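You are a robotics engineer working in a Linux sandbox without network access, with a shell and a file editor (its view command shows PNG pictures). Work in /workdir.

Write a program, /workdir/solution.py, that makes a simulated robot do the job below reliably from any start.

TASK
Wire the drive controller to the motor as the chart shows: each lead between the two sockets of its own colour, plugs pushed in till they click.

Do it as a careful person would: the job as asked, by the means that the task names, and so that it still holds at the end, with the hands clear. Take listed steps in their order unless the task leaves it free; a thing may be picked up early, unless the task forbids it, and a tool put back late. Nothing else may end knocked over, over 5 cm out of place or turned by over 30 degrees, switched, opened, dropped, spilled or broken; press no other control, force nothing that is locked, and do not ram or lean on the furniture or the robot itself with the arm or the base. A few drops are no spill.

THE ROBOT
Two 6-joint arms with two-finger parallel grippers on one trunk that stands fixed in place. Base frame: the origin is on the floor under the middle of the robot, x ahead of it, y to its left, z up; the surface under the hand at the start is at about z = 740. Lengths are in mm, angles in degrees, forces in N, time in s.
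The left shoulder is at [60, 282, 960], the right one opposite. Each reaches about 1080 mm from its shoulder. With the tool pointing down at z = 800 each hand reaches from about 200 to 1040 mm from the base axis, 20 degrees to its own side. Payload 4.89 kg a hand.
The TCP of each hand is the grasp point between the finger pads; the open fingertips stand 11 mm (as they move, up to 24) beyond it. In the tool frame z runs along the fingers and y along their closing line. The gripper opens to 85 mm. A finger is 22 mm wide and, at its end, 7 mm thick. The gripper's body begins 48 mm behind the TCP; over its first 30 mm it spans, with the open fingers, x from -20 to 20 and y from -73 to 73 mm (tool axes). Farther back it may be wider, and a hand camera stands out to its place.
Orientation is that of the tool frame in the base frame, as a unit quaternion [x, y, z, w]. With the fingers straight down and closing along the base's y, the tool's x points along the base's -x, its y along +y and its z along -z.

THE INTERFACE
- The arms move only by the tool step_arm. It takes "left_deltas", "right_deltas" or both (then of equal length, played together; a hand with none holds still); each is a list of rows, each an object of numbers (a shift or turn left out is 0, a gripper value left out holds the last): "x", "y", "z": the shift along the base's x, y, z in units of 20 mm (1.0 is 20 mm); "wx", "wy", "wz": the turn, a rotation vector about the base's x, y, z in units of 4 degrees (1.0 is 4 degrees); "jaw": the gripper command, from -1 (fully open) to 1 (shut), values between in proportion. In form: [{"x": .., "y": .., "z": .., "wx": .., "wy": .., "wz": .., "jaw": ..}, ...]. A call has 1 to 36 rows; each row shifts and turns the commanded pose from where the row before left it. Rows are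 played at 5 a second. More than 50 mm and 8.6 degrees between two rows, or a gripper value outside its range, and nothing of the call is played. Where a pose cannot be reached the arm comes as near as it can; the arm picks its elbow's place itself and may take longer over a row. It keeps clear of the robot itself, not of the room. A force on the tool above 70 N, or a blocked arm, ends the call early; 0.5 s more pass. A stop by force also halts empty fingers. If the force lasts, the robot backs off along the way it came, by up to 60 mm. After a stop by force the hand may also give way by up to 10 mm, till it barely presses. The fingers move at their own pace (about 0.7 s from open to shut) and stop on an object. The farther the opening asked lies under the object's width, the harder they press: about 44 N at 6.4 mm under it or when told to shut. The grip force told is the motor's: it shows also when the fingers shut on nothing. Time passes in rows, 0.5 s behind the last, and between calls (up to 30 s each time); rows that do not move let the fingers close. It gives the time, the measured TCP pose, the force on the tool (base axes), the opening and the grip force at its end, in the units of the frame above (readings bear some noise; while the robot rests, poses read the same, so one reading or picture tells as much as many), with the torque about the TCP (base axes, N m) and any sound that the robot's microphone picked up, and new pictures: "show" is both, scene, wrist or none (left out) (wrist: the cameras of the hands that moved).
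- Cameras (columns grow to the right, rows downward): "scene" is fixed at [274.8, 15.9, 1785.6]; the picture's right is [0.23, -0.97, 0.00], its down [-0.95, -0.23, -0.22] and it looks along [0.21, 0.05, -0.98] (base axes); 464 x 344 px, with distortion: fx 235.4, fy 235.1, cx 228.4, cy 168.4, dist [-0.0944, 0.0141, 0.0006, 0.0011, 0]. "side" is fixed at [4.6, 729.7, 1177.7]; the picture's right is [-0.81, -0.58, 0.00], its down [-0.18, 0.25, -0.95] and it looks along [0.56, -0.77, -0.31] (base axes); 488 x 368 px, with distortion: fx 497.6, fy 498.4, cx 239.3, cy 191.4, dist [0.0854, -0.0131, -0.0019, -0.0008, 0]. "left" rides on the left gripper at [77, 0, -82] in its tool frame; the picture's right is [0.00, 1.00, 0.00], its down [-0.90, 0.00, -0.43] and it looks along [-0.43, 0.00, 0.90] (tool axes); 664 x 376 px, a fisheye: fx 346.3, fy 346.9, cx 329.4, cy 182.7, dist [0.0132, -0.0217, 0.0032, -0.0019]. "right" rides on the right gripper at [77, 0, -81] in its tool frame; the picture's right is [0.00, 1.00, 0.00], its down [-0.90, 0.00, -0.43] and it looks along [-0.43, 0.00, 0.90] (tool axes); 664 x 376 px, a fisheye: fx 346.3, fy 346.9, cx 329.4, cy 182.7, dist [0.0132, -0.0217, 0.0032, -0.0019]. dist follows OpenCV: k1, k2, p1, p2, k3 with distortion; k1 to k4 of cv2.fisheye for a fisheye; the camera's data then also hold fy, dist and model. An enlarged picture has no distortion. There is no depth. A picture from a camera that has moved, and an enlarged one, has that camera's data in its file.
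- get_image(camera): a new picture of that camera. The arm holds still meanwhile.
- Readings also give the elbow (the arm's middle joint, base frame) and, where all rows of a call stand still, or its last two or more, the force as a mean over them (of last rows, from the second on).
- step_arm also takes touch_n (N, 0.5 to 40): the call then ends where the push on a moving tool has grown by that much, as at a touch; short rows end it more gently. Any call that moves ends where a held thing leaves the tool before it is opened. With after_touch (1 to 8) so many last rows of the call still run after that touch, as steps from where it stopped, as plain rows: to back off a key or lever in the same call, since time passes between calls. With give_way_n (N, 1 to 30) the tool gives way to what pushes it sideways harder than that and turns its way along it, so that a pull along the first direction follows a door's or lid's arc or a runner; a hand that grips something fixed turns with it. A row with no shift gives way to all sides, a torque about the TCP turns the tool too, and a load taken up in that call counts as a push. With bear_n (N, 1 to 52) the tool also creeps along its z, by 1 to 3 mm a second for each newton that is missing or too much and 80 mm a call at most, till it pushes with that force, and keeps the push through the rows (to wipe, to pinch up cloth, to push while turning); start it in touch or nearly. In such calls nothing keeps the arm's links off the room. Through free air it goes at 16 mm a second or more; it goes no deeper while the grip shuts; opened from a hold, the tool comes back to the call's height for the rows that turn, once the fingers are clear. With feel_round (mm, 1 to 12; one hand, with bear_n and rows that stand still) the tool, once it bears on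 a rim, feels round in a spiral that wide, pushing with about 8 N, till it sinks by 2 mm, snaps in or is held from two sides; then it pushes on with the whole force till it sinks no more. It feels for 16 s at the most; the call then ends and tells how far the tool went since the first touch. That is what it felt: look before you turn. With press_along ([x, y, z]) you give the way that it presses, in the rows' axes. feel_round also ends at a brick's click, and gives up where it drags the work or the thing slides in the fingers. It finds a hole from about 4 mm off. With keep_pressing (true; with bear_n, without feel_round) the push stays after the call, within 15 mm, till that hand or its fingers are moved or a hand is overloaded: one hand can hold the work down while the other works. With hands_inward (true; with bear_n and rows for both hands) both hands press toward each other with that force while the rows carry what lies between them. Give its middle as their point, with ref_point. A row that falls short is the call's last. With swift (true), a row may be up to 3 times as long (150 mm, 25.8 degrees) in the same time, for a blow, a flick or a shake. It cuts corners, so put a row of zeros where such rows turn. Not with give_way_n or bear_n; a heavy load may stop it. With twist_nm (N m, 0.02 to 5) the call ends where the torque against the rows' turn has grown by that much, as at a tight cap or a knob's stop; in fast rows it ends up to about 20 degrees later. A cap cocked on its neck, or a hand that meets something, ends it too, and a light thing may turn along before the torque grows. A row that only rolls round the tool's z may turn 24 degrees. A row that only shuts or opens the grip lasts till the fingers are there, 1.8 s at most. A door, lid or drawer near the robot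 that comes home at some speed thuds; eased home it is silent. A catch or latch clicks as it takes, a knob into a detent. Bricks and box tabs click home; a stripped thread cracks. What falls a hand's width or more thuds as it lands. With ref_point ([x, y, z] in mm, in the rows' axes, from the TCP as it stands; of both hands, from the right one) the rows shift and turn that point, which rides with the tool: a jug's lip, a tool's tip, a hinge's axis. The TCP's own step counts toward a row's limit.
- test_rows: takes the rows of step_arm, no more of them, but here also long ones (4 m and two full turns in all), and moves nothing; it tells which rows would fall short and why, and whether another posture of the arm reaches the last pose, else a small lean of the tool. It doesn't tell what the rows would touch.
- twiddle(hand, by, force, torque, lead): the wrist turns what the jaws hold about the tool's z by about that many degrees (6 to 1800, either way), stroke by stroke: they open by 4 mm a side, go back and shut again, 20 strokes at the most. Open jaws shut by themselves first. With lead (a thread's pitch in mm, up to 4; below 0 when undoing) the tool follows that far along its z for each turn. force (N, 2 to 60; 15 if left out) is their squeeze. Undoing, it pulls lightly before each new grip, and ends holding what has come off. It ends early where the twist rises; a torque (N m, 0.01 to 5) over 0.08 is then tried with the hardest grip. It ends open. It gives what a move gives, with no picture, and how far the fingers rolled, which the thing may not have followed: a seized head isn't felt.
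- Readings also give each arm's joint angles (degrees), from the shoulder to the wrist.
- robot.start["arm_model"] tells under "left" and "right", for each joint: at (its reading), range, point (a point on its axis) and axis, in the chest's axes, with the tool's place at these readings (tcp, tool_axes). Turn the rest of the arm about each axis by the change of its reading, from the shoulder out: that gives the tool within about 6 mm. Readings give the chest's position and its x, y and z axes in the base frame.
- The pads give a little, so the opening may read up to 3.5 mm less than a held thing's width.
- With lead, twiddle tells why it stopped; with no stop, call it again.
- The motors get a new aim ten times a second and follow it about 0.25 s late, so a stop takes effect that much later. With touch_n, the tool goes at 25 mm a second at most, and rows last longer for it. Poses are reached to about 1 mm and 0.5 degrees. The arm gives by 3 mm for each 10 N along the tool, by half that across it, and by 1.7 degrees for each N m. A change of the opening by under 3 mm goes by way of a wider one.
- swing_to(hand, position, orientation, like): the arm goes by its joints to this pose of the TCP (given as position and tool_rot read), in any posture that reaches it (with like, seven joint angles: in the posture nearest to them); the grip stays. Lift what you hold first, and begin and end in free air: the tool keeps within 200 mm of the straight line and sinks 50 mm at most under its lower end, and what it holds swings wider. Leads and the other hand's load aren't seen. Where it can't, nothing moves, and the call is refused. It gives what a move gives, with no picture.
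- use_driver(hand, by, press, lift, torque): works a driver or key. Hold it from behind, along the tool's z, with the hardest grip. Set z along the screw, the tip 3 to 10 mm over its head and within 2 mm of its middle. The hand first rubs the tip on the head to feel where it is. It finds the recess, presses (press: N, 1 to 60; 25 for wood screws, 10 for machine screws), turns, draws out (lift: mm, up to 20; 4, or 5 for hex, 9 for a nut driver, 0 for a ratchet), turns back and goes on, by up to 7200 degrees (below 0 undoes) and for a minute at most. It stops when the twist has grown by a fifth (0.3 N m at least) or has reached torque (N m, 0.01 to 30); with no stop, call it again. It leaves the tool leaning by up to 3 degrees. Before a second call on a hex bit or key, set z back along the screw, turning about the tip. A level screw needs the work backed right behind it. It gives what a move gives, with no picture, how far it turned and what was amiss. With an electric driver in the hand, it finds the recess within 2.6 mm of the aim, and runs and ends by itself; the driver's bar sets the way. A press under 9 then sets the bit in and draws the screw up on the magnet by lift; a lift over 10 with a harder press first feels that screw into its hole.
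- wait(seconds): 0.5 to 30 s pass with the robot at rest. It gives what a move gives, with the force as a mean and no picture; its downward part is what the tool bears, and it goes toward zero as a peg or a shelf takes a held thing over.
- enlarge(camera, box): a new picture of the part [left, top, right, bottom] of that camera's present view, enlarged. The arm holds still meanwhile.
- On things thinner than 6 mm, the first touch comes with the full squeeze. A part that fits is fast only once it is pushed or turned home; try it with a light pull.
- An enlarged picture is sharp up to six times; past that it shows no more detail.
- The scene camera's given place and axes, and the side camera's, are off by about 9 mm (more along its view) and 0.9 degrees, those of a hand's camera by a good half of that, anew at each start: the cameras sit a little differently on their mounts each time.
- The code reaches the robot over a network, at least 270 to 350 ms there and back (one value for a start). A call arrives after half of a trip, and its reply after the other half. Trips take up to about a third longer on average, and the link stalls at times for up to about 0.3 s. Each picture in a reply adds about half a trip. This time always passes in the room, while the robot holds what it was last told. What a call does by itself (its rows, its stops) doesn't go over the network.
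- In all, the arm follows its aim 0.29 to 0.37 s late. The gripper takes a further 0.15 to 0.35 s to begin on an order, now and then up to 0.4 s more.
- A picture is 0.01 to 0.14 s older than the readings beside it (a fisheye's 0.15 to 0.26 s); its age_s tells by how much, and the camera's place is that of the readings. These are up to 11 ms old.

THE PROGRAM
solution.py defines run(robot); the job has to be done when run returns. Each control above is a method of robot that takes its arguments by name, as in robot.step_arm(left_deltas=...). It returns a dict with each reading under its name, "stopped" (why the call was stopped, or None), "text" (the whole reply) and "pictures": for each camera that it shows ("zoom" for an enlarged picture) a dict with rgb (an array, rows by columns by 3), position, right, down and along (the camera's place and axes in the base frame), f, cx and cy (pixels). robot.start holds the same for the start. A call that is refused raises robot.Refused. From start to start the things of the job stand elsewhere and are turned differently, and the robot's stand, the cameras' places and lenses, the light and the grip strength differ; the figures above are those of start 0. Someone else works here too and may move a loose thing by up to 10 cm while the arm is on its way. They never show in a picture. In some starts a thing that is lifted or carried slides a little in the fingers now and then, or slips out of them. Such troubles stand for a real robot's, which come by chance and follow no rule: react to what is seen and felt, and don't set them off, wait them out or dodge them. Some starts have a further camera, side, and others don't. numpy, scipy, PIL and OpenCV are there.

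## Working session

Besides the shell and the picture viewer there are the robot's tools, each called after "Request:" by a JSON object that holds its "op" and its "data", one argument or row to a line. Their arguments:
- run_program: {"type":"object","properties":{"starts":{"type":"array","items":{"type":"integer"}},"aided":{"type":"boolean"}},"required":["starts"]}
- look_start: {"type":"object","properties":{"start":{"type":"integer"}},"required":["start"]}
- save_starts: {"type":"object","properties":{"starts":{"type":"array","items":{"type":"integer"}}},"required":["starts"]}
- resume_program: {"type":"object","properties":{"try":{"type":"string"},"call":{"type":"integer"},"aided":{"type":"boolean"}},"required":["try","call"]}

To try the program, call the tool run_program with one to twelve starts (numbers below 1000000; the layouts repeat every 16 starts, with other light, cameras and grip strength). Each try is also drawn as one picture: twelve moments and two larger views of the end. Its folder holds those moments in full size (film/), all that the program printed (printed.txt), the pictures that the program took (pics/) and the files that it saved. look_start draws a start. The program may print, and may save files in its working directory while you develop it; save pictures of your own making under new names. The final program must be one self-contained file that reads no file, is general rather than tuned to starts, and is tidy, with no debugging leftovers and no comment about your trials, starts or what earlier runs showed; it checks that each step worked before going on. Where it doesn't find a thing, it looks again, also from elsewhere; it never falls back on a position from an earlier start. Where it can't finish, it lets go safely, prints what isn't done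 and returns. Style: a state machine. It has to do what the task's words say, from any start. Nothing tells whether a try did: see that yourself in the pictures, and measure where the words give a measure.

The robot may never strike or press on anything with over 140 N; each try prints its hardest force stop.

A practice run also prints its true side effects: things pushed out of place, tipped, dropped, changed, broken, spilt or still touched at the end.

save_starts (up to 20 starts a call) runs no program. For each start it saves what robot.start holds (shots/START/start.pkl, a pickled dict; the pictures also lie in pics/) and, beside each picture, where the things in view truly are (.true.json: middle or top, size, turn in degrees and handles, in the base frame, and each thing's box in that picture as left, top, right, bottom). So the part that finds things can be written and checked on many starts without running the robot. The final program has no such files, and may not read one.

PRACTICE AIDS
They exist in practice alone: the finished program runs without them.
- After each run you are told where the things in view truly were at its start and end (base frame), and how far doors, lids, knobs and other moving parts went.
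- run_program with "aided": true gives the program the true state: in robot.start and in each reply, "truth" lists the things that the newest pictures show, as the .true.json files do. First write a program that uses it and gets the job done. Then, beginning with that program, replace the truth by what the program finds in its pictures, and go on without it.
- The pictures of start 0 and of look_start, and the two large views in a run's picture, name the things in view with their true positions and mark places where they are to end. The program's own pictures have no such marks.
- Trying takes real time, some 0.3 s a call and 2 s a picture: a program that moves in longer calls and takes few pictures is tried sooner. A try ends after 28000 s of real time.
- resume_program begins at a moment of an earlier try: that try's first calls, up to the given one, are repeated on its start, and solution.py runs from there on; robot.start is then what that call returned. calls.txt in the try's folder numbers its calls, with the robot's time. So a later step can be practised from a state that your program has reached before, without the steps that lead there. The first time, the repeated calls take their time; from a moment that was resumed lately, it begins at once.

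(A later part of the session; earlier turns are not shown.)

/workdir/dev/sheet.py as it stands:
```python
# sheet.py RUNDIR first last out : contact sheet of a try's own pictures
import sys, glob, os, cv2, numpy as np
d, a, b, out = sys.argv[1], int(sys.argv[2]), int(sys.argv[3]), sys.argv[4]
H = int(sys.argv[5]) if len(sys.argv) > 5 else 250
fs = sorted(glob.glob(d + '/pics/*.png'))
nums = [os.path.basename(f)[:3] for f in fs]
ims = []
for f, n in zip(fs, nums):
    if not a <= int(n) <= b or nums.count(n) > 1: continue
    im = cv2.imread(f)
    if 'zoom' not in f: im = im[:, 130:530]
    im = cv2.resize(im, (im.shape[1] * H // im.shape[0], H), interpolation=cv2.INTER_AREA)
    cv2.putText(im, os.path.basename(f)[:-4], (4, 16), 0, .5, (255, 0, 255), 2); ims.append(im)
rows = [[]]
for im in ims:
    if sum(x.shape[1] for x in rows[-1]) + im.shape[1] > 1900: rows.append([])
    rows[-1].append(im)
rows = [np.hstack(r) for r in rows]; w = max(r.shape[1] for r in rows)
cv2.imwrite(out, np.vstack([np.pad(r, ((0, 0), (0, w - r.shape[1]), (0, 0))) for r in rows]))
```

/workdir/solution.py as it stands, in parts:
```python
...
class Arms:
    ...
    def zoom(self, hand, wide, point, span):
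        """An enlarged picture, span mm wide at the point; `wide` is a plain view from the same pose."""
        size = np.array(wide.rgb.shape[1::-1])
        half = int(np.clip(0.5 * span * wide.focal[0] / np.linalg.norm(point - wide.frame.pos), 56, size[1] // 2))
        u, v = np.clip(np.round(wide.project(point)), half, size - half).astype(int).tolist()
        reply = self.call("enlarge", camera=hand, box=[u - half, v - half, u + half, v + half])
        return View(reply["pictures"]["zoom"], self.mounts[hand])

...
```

View /tmp/s150.png

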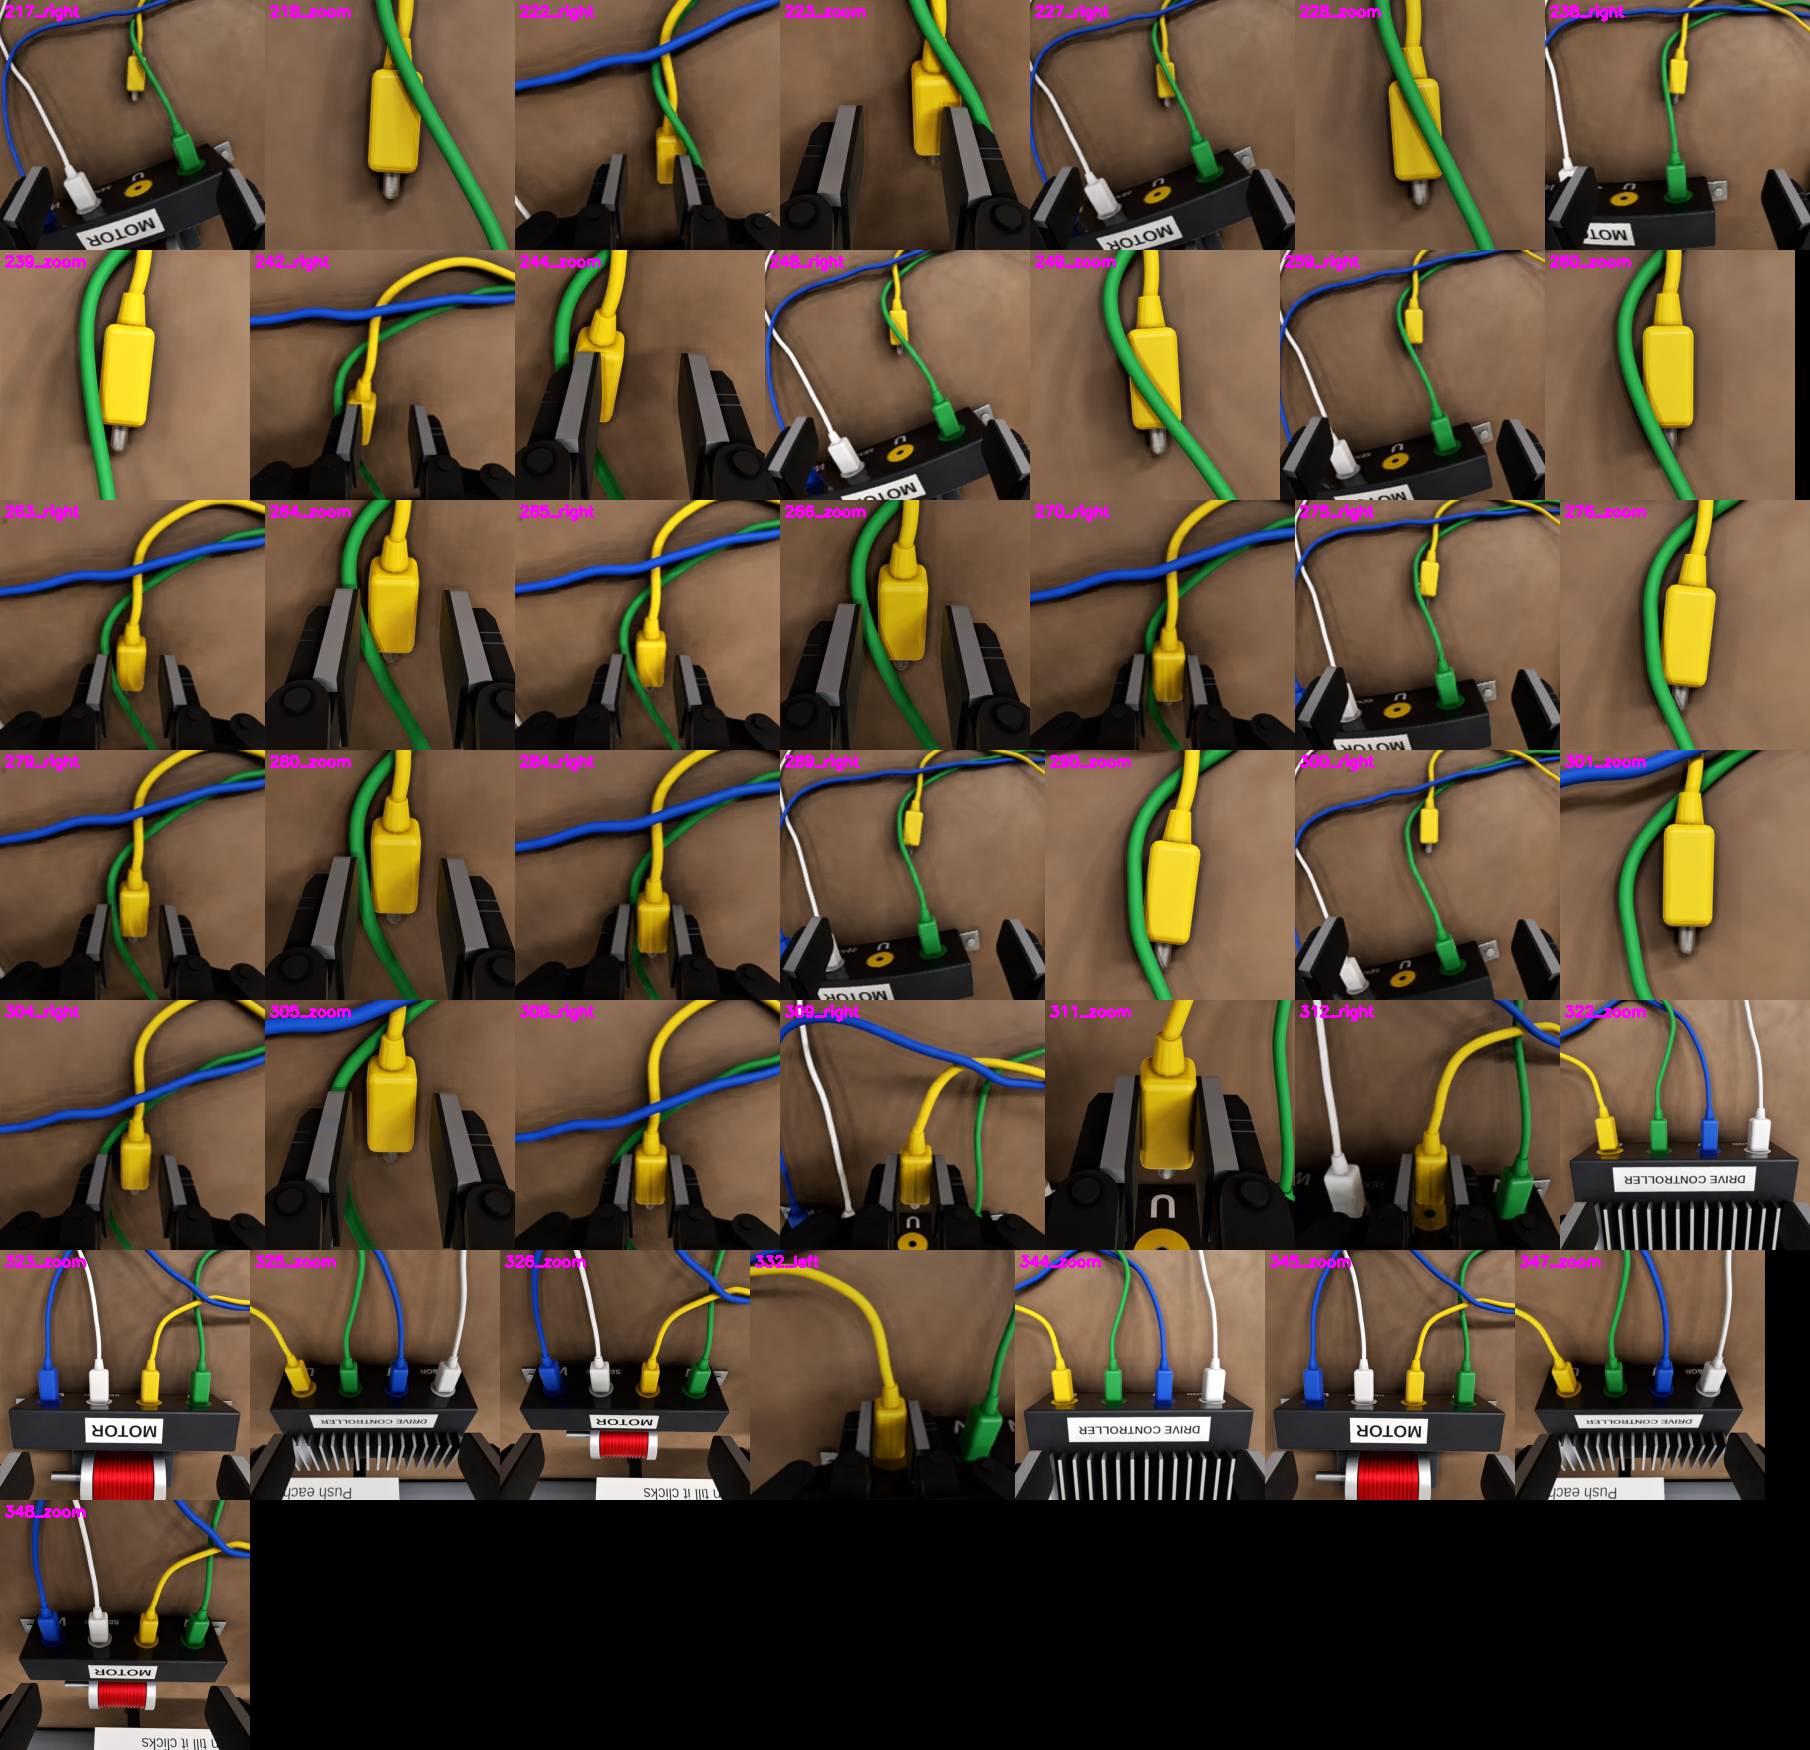

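```bash
cd /workdir && cat > dev/seq.py <<'EOF'
# seq.py RUNDIR : the kinds of pictures between the surveys of a try
import sys, glob, os, itertools
for d in sys.argv[1:]:
    fs = sorted(os.path.basename(f)[:-4] for f in glob.glob(d + '/pics/*.png'))
    seq = []
    for n, g in itertools.groupby(fs, key=lambda f: f[:3]):
        g = list(g); seq.append((int(n), '|' if len(g) > 1 else g[0][4]))
    out, cur, first = [], '', None
    for n, k in seq:
        if k == '|':
            if cur: out.append(f'{first}:{cur}')
            cur, first = '', n
        else: cur += k
    if cur: out.append(f'{first}:{cur}')
    print(os.path.basename(d), ' '.join(out))
EOF
python3 dev/seq.py runs/016_* runs/017_*
```

```text
016_start102 12:lzlzllzl 46:rzrzrrzrr 77:lzlzllzll 105:lzlzllzl 132:lzlzllzll 159:rzrzrrzrrr 187:rzrzrrzrrr 214:rzrz 224:rz 235:rzrzrz 247:rz 258:rzrzrrzr 284:zz 287:zzl 307:zz 310:zz
016_start104 13:rzrzrrzr 46:rzrzrrzr 77:lzlzllzl 104:lzlzllzl 130:lzlzllzlll 157:rzrzrrzr 183:lzlzllzl 208:rzrzrrzrrrr 235:zz 238:zz
016_start106 12:rzrzrrzrr 44:rzrzrrzrr 76:rzrzrrzr 103:rzrzrrzrrr 131:lzlzllzll 157:lzlzllzll 184:lz 195:lz 207:lzlzllzl 231:lzlzllzl 256:zz 259:zzl 278:zz 281:zz
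016_start107 12:rzrzrrzr 42:rzrzrrzrrr 74:rzrzrrzrr 103:lzlzllzllll 133:lzlzllzll 159:rzrzrrzrrr 187:lzlzllzl 211:lzlzllzl 236:zz 239:zz
016_start108 12:rzrzrrzr 42:rzrzrrzrr 72:lzlzllzll 102:lzlzllzllll 131:lzlzllzlll 159:rzrzrrzr 183:rzrzrrzrrr 210:lzlzllzll 237:zz 240:zz
016_start109 12:lzlzllzlllllzlll 56:rzrzrrzr 85:rzrzrrzr 113:lzlzllzl 138:lzlzllzl 163:rzrzrrzrr 190:rzrzrrz 209:rzrzrrzrrrr 237:lzlzllzllll 265:zz 268:zz
016_start112 12:rzrzrrzr 41:rzrzrrzr 68:lzlzllzllll 98:lzlzllzllll 128:lzlzllzllll 156:rzrzrrzrrrr 185:rzrzrrzrrr 215:lzlzllzlll 241:zz 244:zz
016_start113 12:rzrzrrzrr 44:rzrzrrzrrr 76:lzlzllzllll 105:lzlzllzlll 133:lzlzllzlll 161:lzlzllzll 186:rzrzrrzrrr 213:rzrzrzrrzrrr 242:zz 245:zz
016_start117 12:rzrzrrzrr 43:lzlzllzl 73:lzlzllzl 102:lzlzllzlll 131:lzlzllzl 156:rzrzrrzrr 182:rzrzrrzr 206:rzrzrrzrr 231:zz 235:zz
016_start126 12:lzlzllzllll 46:lzlzllzlll 78:rzrzrrzrrr 108:lz 120:lzlzllzl 145:rzrzrrzrr 173:rzrzrrzr 197:rzrzrrzrrrr 226:lzlzllzll 251:zz 254:zz
016_start127 13:lzlzllzlll 46:rzrzrrzrrr 80:lzlzllzll 111:rzrzrrzrr 137:lzlzllzlll 165:rzrzrrzrr 190:rzrzrrzrr 215:lzlzllzl 240:zz 243:zz
016_start99 12:rzrzrrzrr 43:rzrzrrzrr 76:lzlzllzllll 106:lzlzllzlll 135:lzlzllzllll 164:rzrzrrz 183:rzrzrrzrr 209:lz 221:lzlzllzllll 248:rzrzrrzrrrr 276:zz 279:zz
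017_start130 12:rzrzrrzrrr 45:lzlzllzl 74:lzlzllzll 104:lzlzllzlll 133:rzrzrrzr 159:rzrzrrzr 185:rzrzrrzrrrr 213:lzlzllzll 238:zz 241:zz
017_start132 13:rzrzrrzrr 45:lzlzllzl 75:lzlzllzl 103:rzrzrrzrrr 131:lzlzllzll 158:lzlzllzlll 187:rzrzrr 205:rzrzrrzrr 231:rzrzrrzr 255:zz 258:zz
017_start135 12:rzrzrrzrr 45:rzrzrrzrr 74:rzrzrrzrr 104:lzlzllzl 129:lzlzllzlll 158:rzrzrrzr 182:lzlzllzll 211:lzlzllzll 238:zz 241:zz
017_start137 12:rzrzrrzrr 44:rzrzrrzrr 77:lzlzllzl 105:lzlzllzlll 133:lzlzllzlll 160:rzrzrrzrrrr 189:rzrzrrzr 214:lzlzllzllll 241:zz 244:zz
017_start147 13:rzrzrrzrrr 47:rzrzrrzr 77:lzlzllzll 105:lzlzllzl 131:lzlzllzll 158:lzlzllzll 184:rzrzrzrrzr 210:rzrzrrzrrr 237:zz 240:zz
017_start150 13:lzlzlzllzl 48:rzrzrrzr 76:lzlzllzll 104:lzlzllzll 132:lzlzllzll 160:rzrzrrzrr 187:rzrzrrzrrrr 215:rzrz 225:rz 236:rzrz 246:rz 257:rzrzrzr 273:rzrzr 287:rz 298:rzrzrrzr 321:zz 324:zzl 343:zz 346:zz
017_start154 13:rzrzrrzrr 46:rzrzrrzrrrr 80:rzrzrrzr 107:rzrzrrzrr 134:lzlzllzllll 163:lzlzllzll 191:lz 202:lzlzl 216:lzlzllzlll 244:lzlzllzll 268:zz 271:zz
017_start156 12:rzrzrrzr 45:rzrzrrzrrrr 77:lzlzllzl 105:lzlzllzl 131:lzlzllzl 156:rzrzrrzr 181:rzrzrrzrr 207:lzlzllzlll 234:zz 237:zz
017_start161 12:rzrzrrzr 42:rzrzrrzrr 73:lzlzllzll 101:lzlzllzll 128:lzlzllzl 155:rzrzrrzrrrr 184:lzlzllzl 209:rzrzrrzr 233:zz 237:zz
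017_start171 12:rzrzrrzr 42:lzlzllzllll 76:rzrzrrzrrr 106:lzlzllzll 133:lzlzllzl 158:rzrzrrzrrr 185:rzrzrrzrrrr 213:lzlzllzl 237:zz 241:zz
017_start174 12:lzlzllzllll 46:lzlzllzlll 77:rzrzrrzr 104:lz 116:lzlzllzl 141:rzrzrrzr 166:rzrzrrzr 193:rzrzrrzrrrr 222:lzlzllzl 246:zz 249:zz
017_start175 12:rzrzrrzrrrr 46:lzlzllzl 78:lzlzllzl 106:rzrzrrzrrr 136:lzlzllzllll 168:rzrzrrzrrr 198:rzrzrrzrrr 224:lzlzllzllll 252:zz 256:zz
```

```bash
cd /workdir && s() { python3 dev/sheet.py runs/$1 $2 $3 /tmp/p_$4.png 190; python3 - <<EOF
import cv2
im=cv2.imread('/tmp/p_$4.png'); cv2.putText(im,'$1',(4,184),0,.6,(0,255,255),2); cv2.imwrite('/tmp/p_$4.png',im)
EOF
}
s 016_start109 12 55 a; s 016_start109 190 225 b; s 016_start99 164 200 c; s 017_start132 187 220 d; s 017_start154 191 232 e; s 016_start102 214 275 f
python3 - <<'EOF'
import cv2, numpy as np
for name, keys in (('x','abc'),('y','def')):
    ims=[cv2.imread(f'/tmp/p_{k}.png') for k in keys]; w=max(i.shape[1] for i in ims)
    cv2.imwrite(f'/tmp/{name}.png', np.vstack([np.pad(i,((0,8),(0,w-i.shape[1]),(0,0))) for i in ims]))
EOF
```

```text
(no output)
```

View /tmp/x.png

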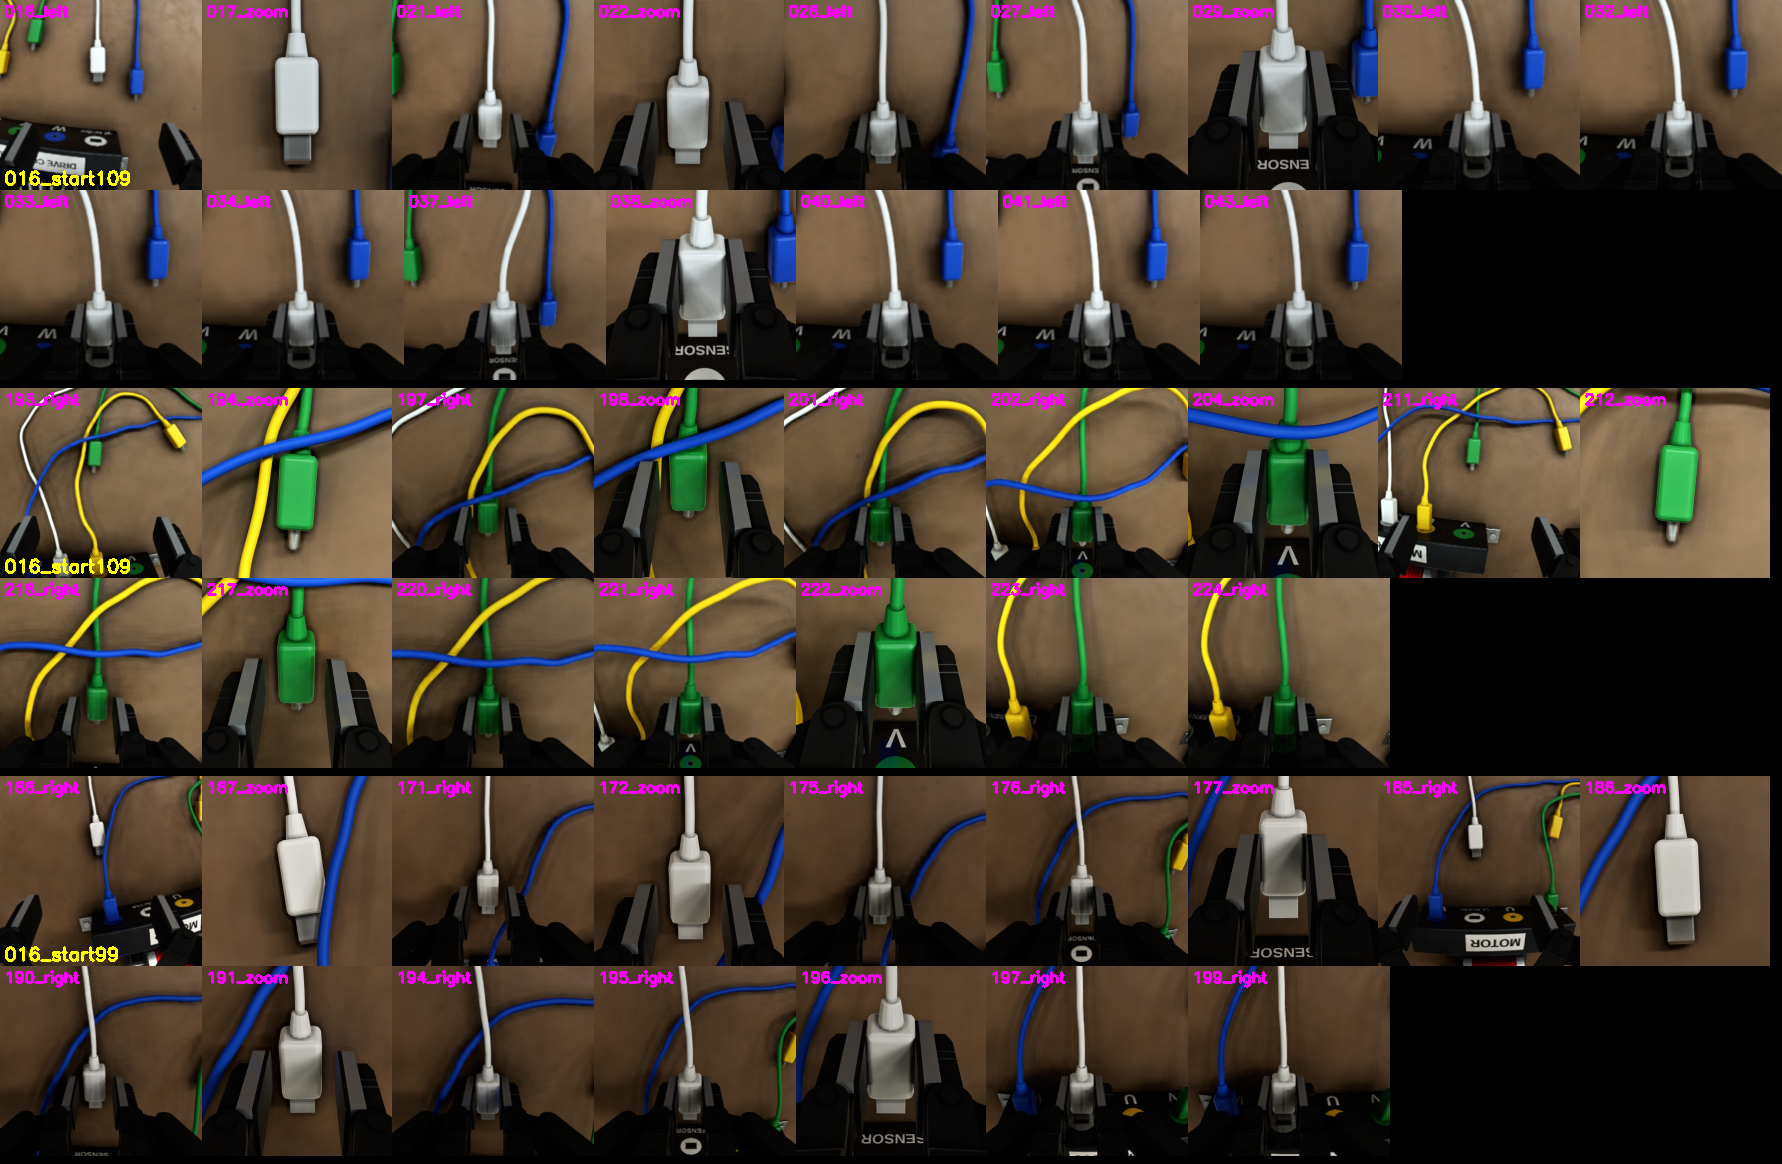

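View /tmp/y.png

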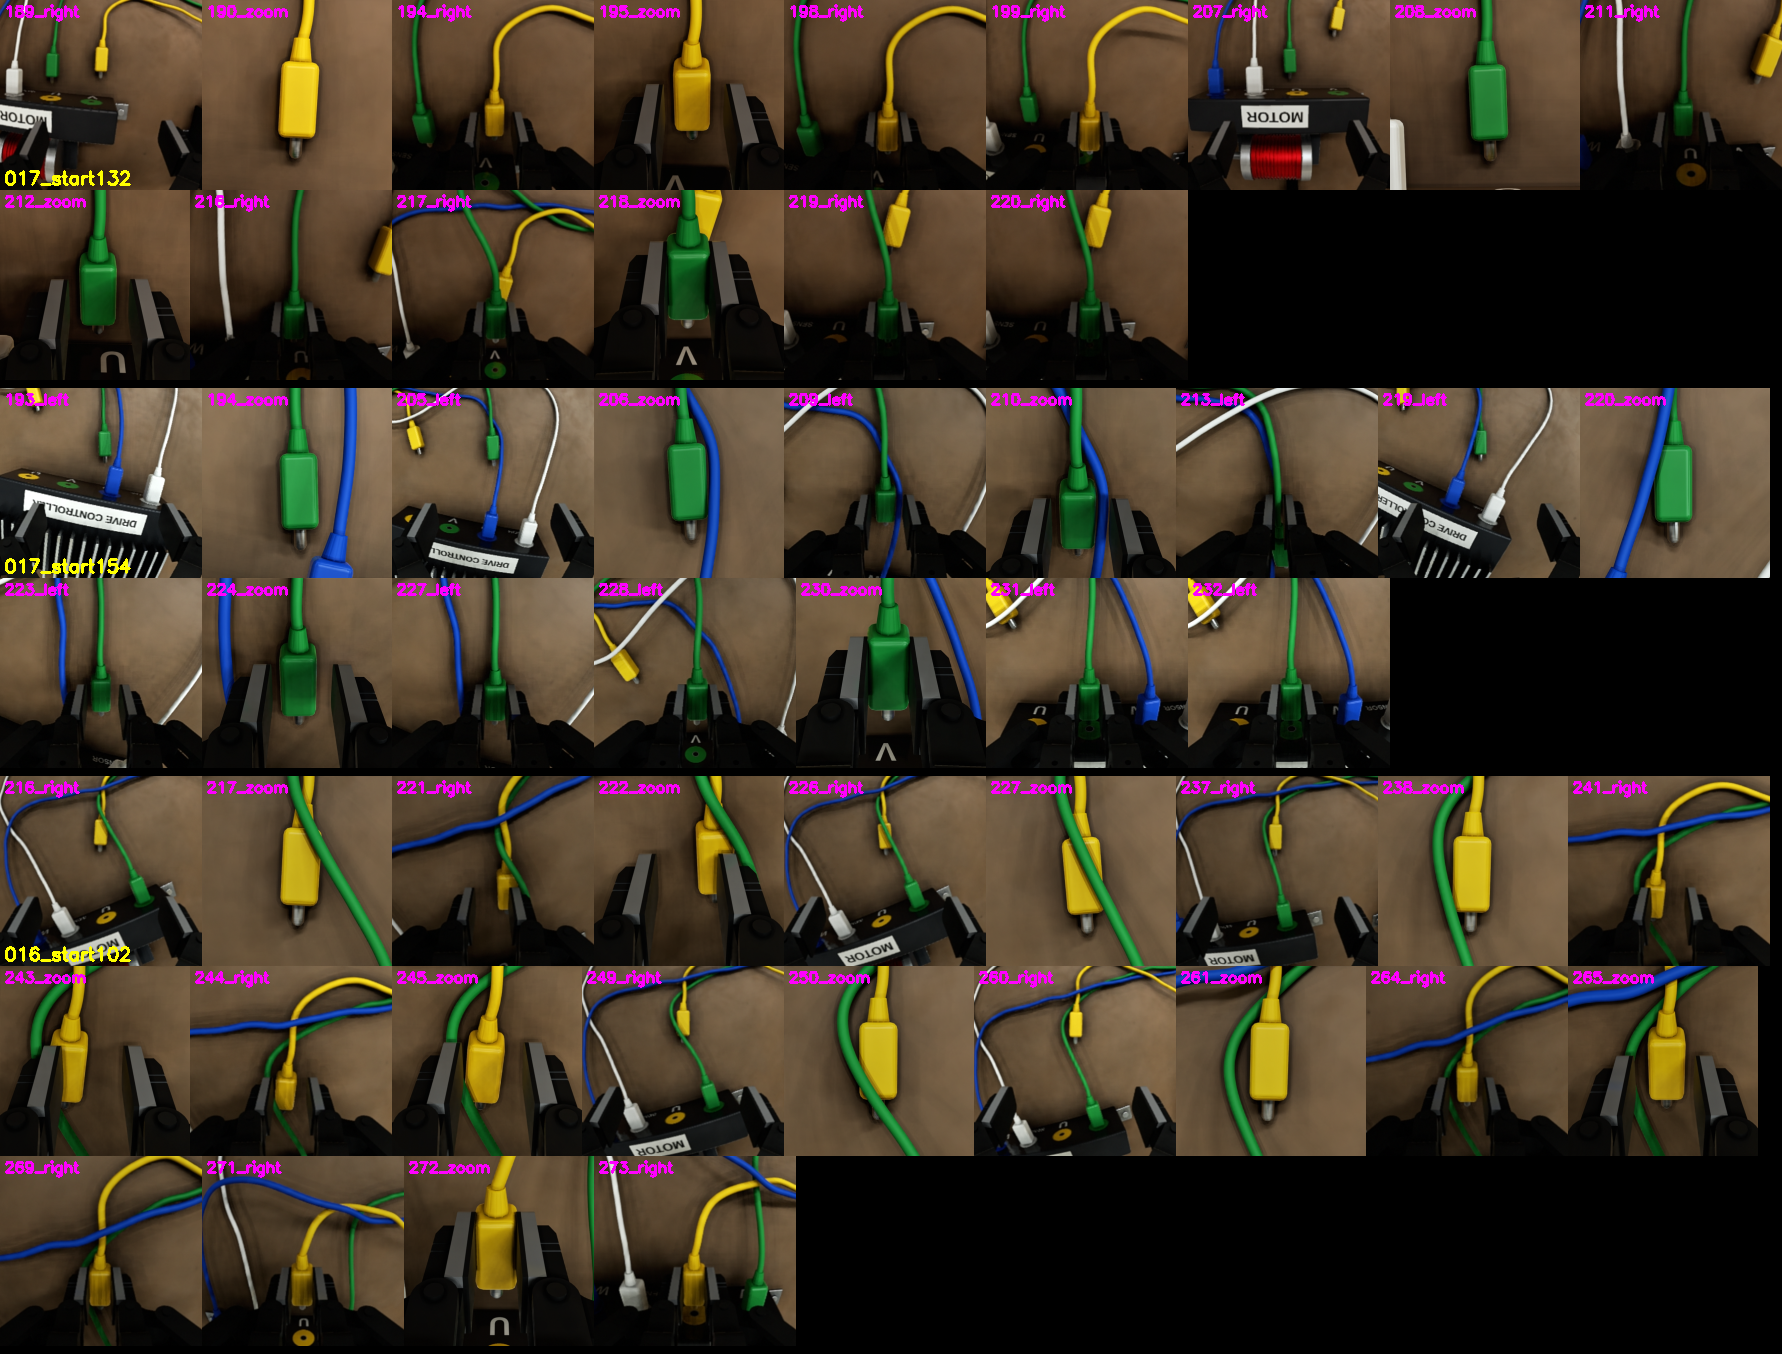

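```bash
cd /workdir && python3 - <<'EOF'
import cv2, numpy as np, glob, os
a=[cv2.resize(cv2.imread(f'runs/017_start154/pics/{n}_left.png')[130:376,220:440],None,fx=2.6,fy=2.6,interpolation=cv2.INTER_CUBIC) for n in ('209','213')]
a=[np.clip(255*(x/255.)**0.6,0,255).astype('uint8') for x in a]
cv2.imwrite('/tmp/z.png',np.hstack(a))
ims=[]
for d in sorted(glob.glob('runs/017_*')):
    z=sorted(glob.glob(d+'/pics/*zoom.png'))[-4:-2]
    im=np.hstack([cv2.resize(cv2.imread(f),(460,460),interpolation=cv2.INTER_AREA)[130:360] for f in z])
    cv2.putText(im,os.path.basename(d),(4,18),0,.6,(255,0,255),2); ims.append(im)
cv2.imwrite('/tmp/e.png',np.vstack([np.hstack(ims[i:i+2]) for i in range(0,12,2)]))
EOF
cmp solution.py runs/017_start175/solution.py && echo "solution.py is the tested file"; grep -nE "open\(|truth|trace|imwrite|pickle" solution.py
```

```text
solution.py is the tested file
```

View /tmp/z.png

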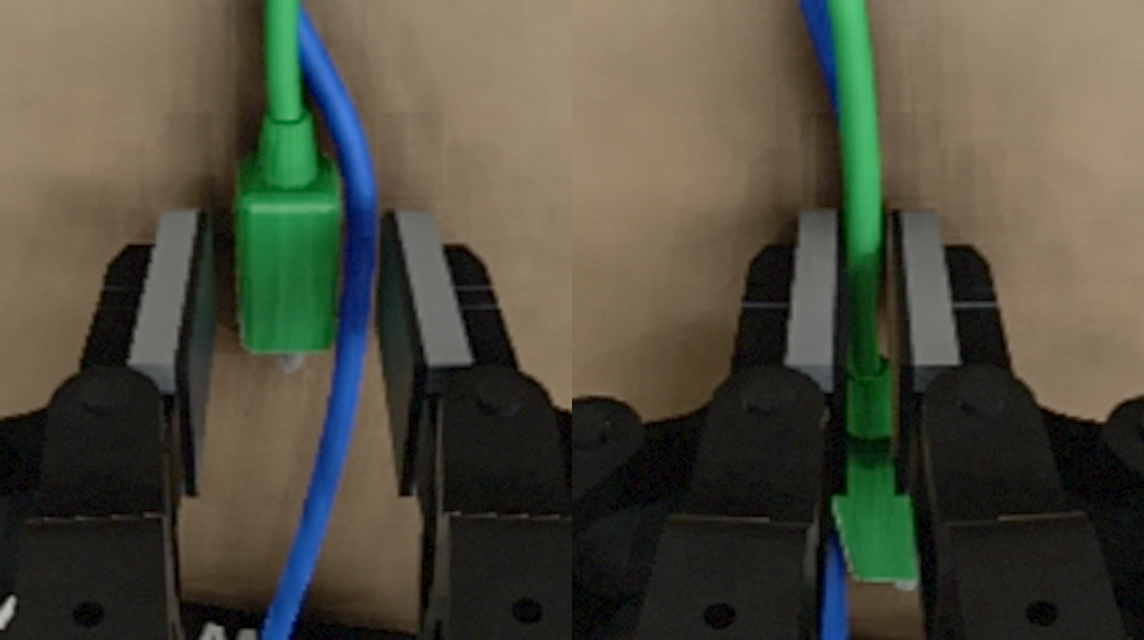

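View /tmp/e.png

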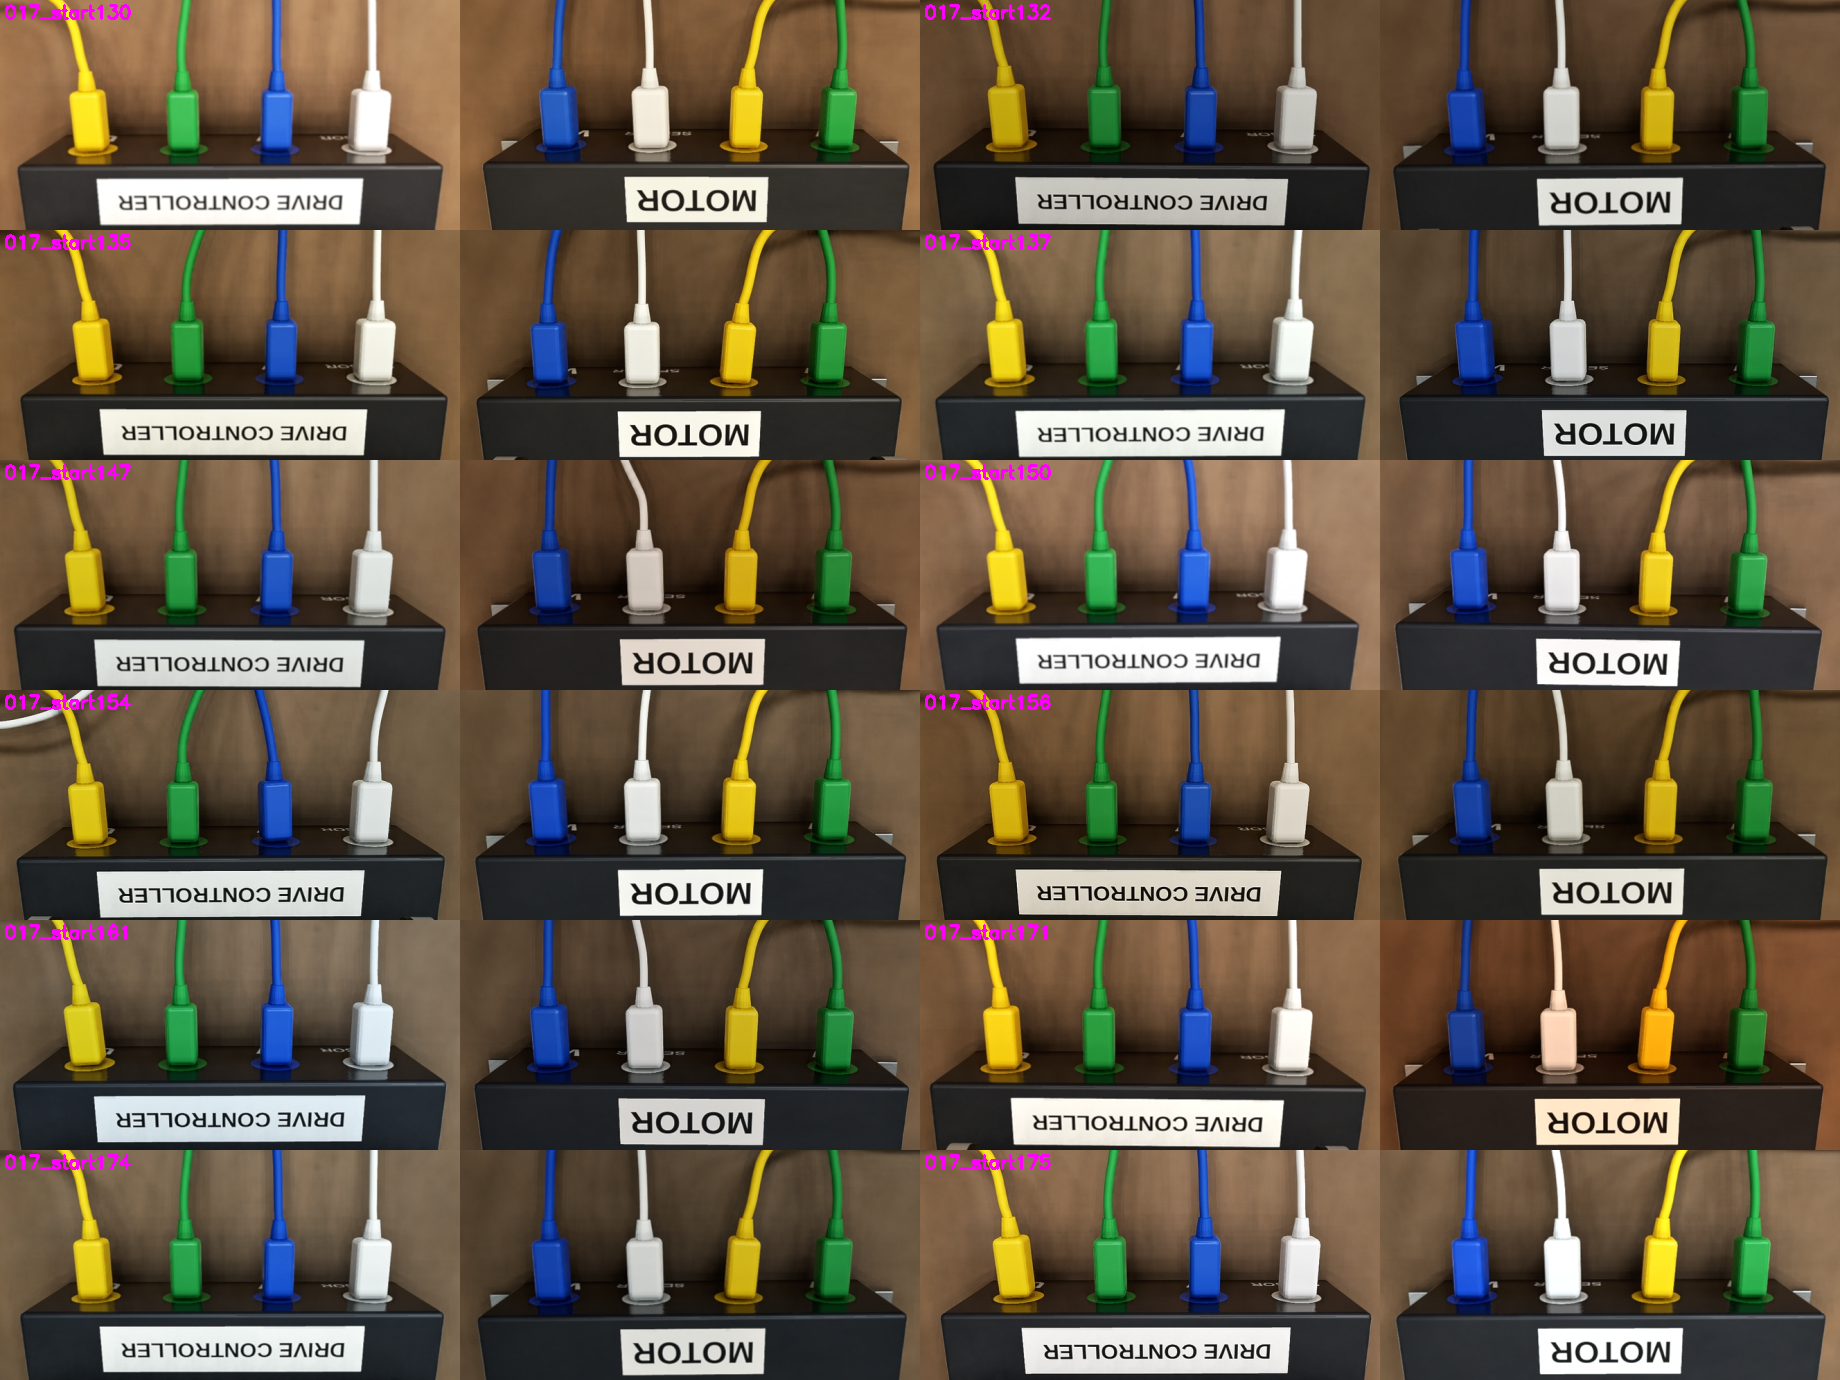

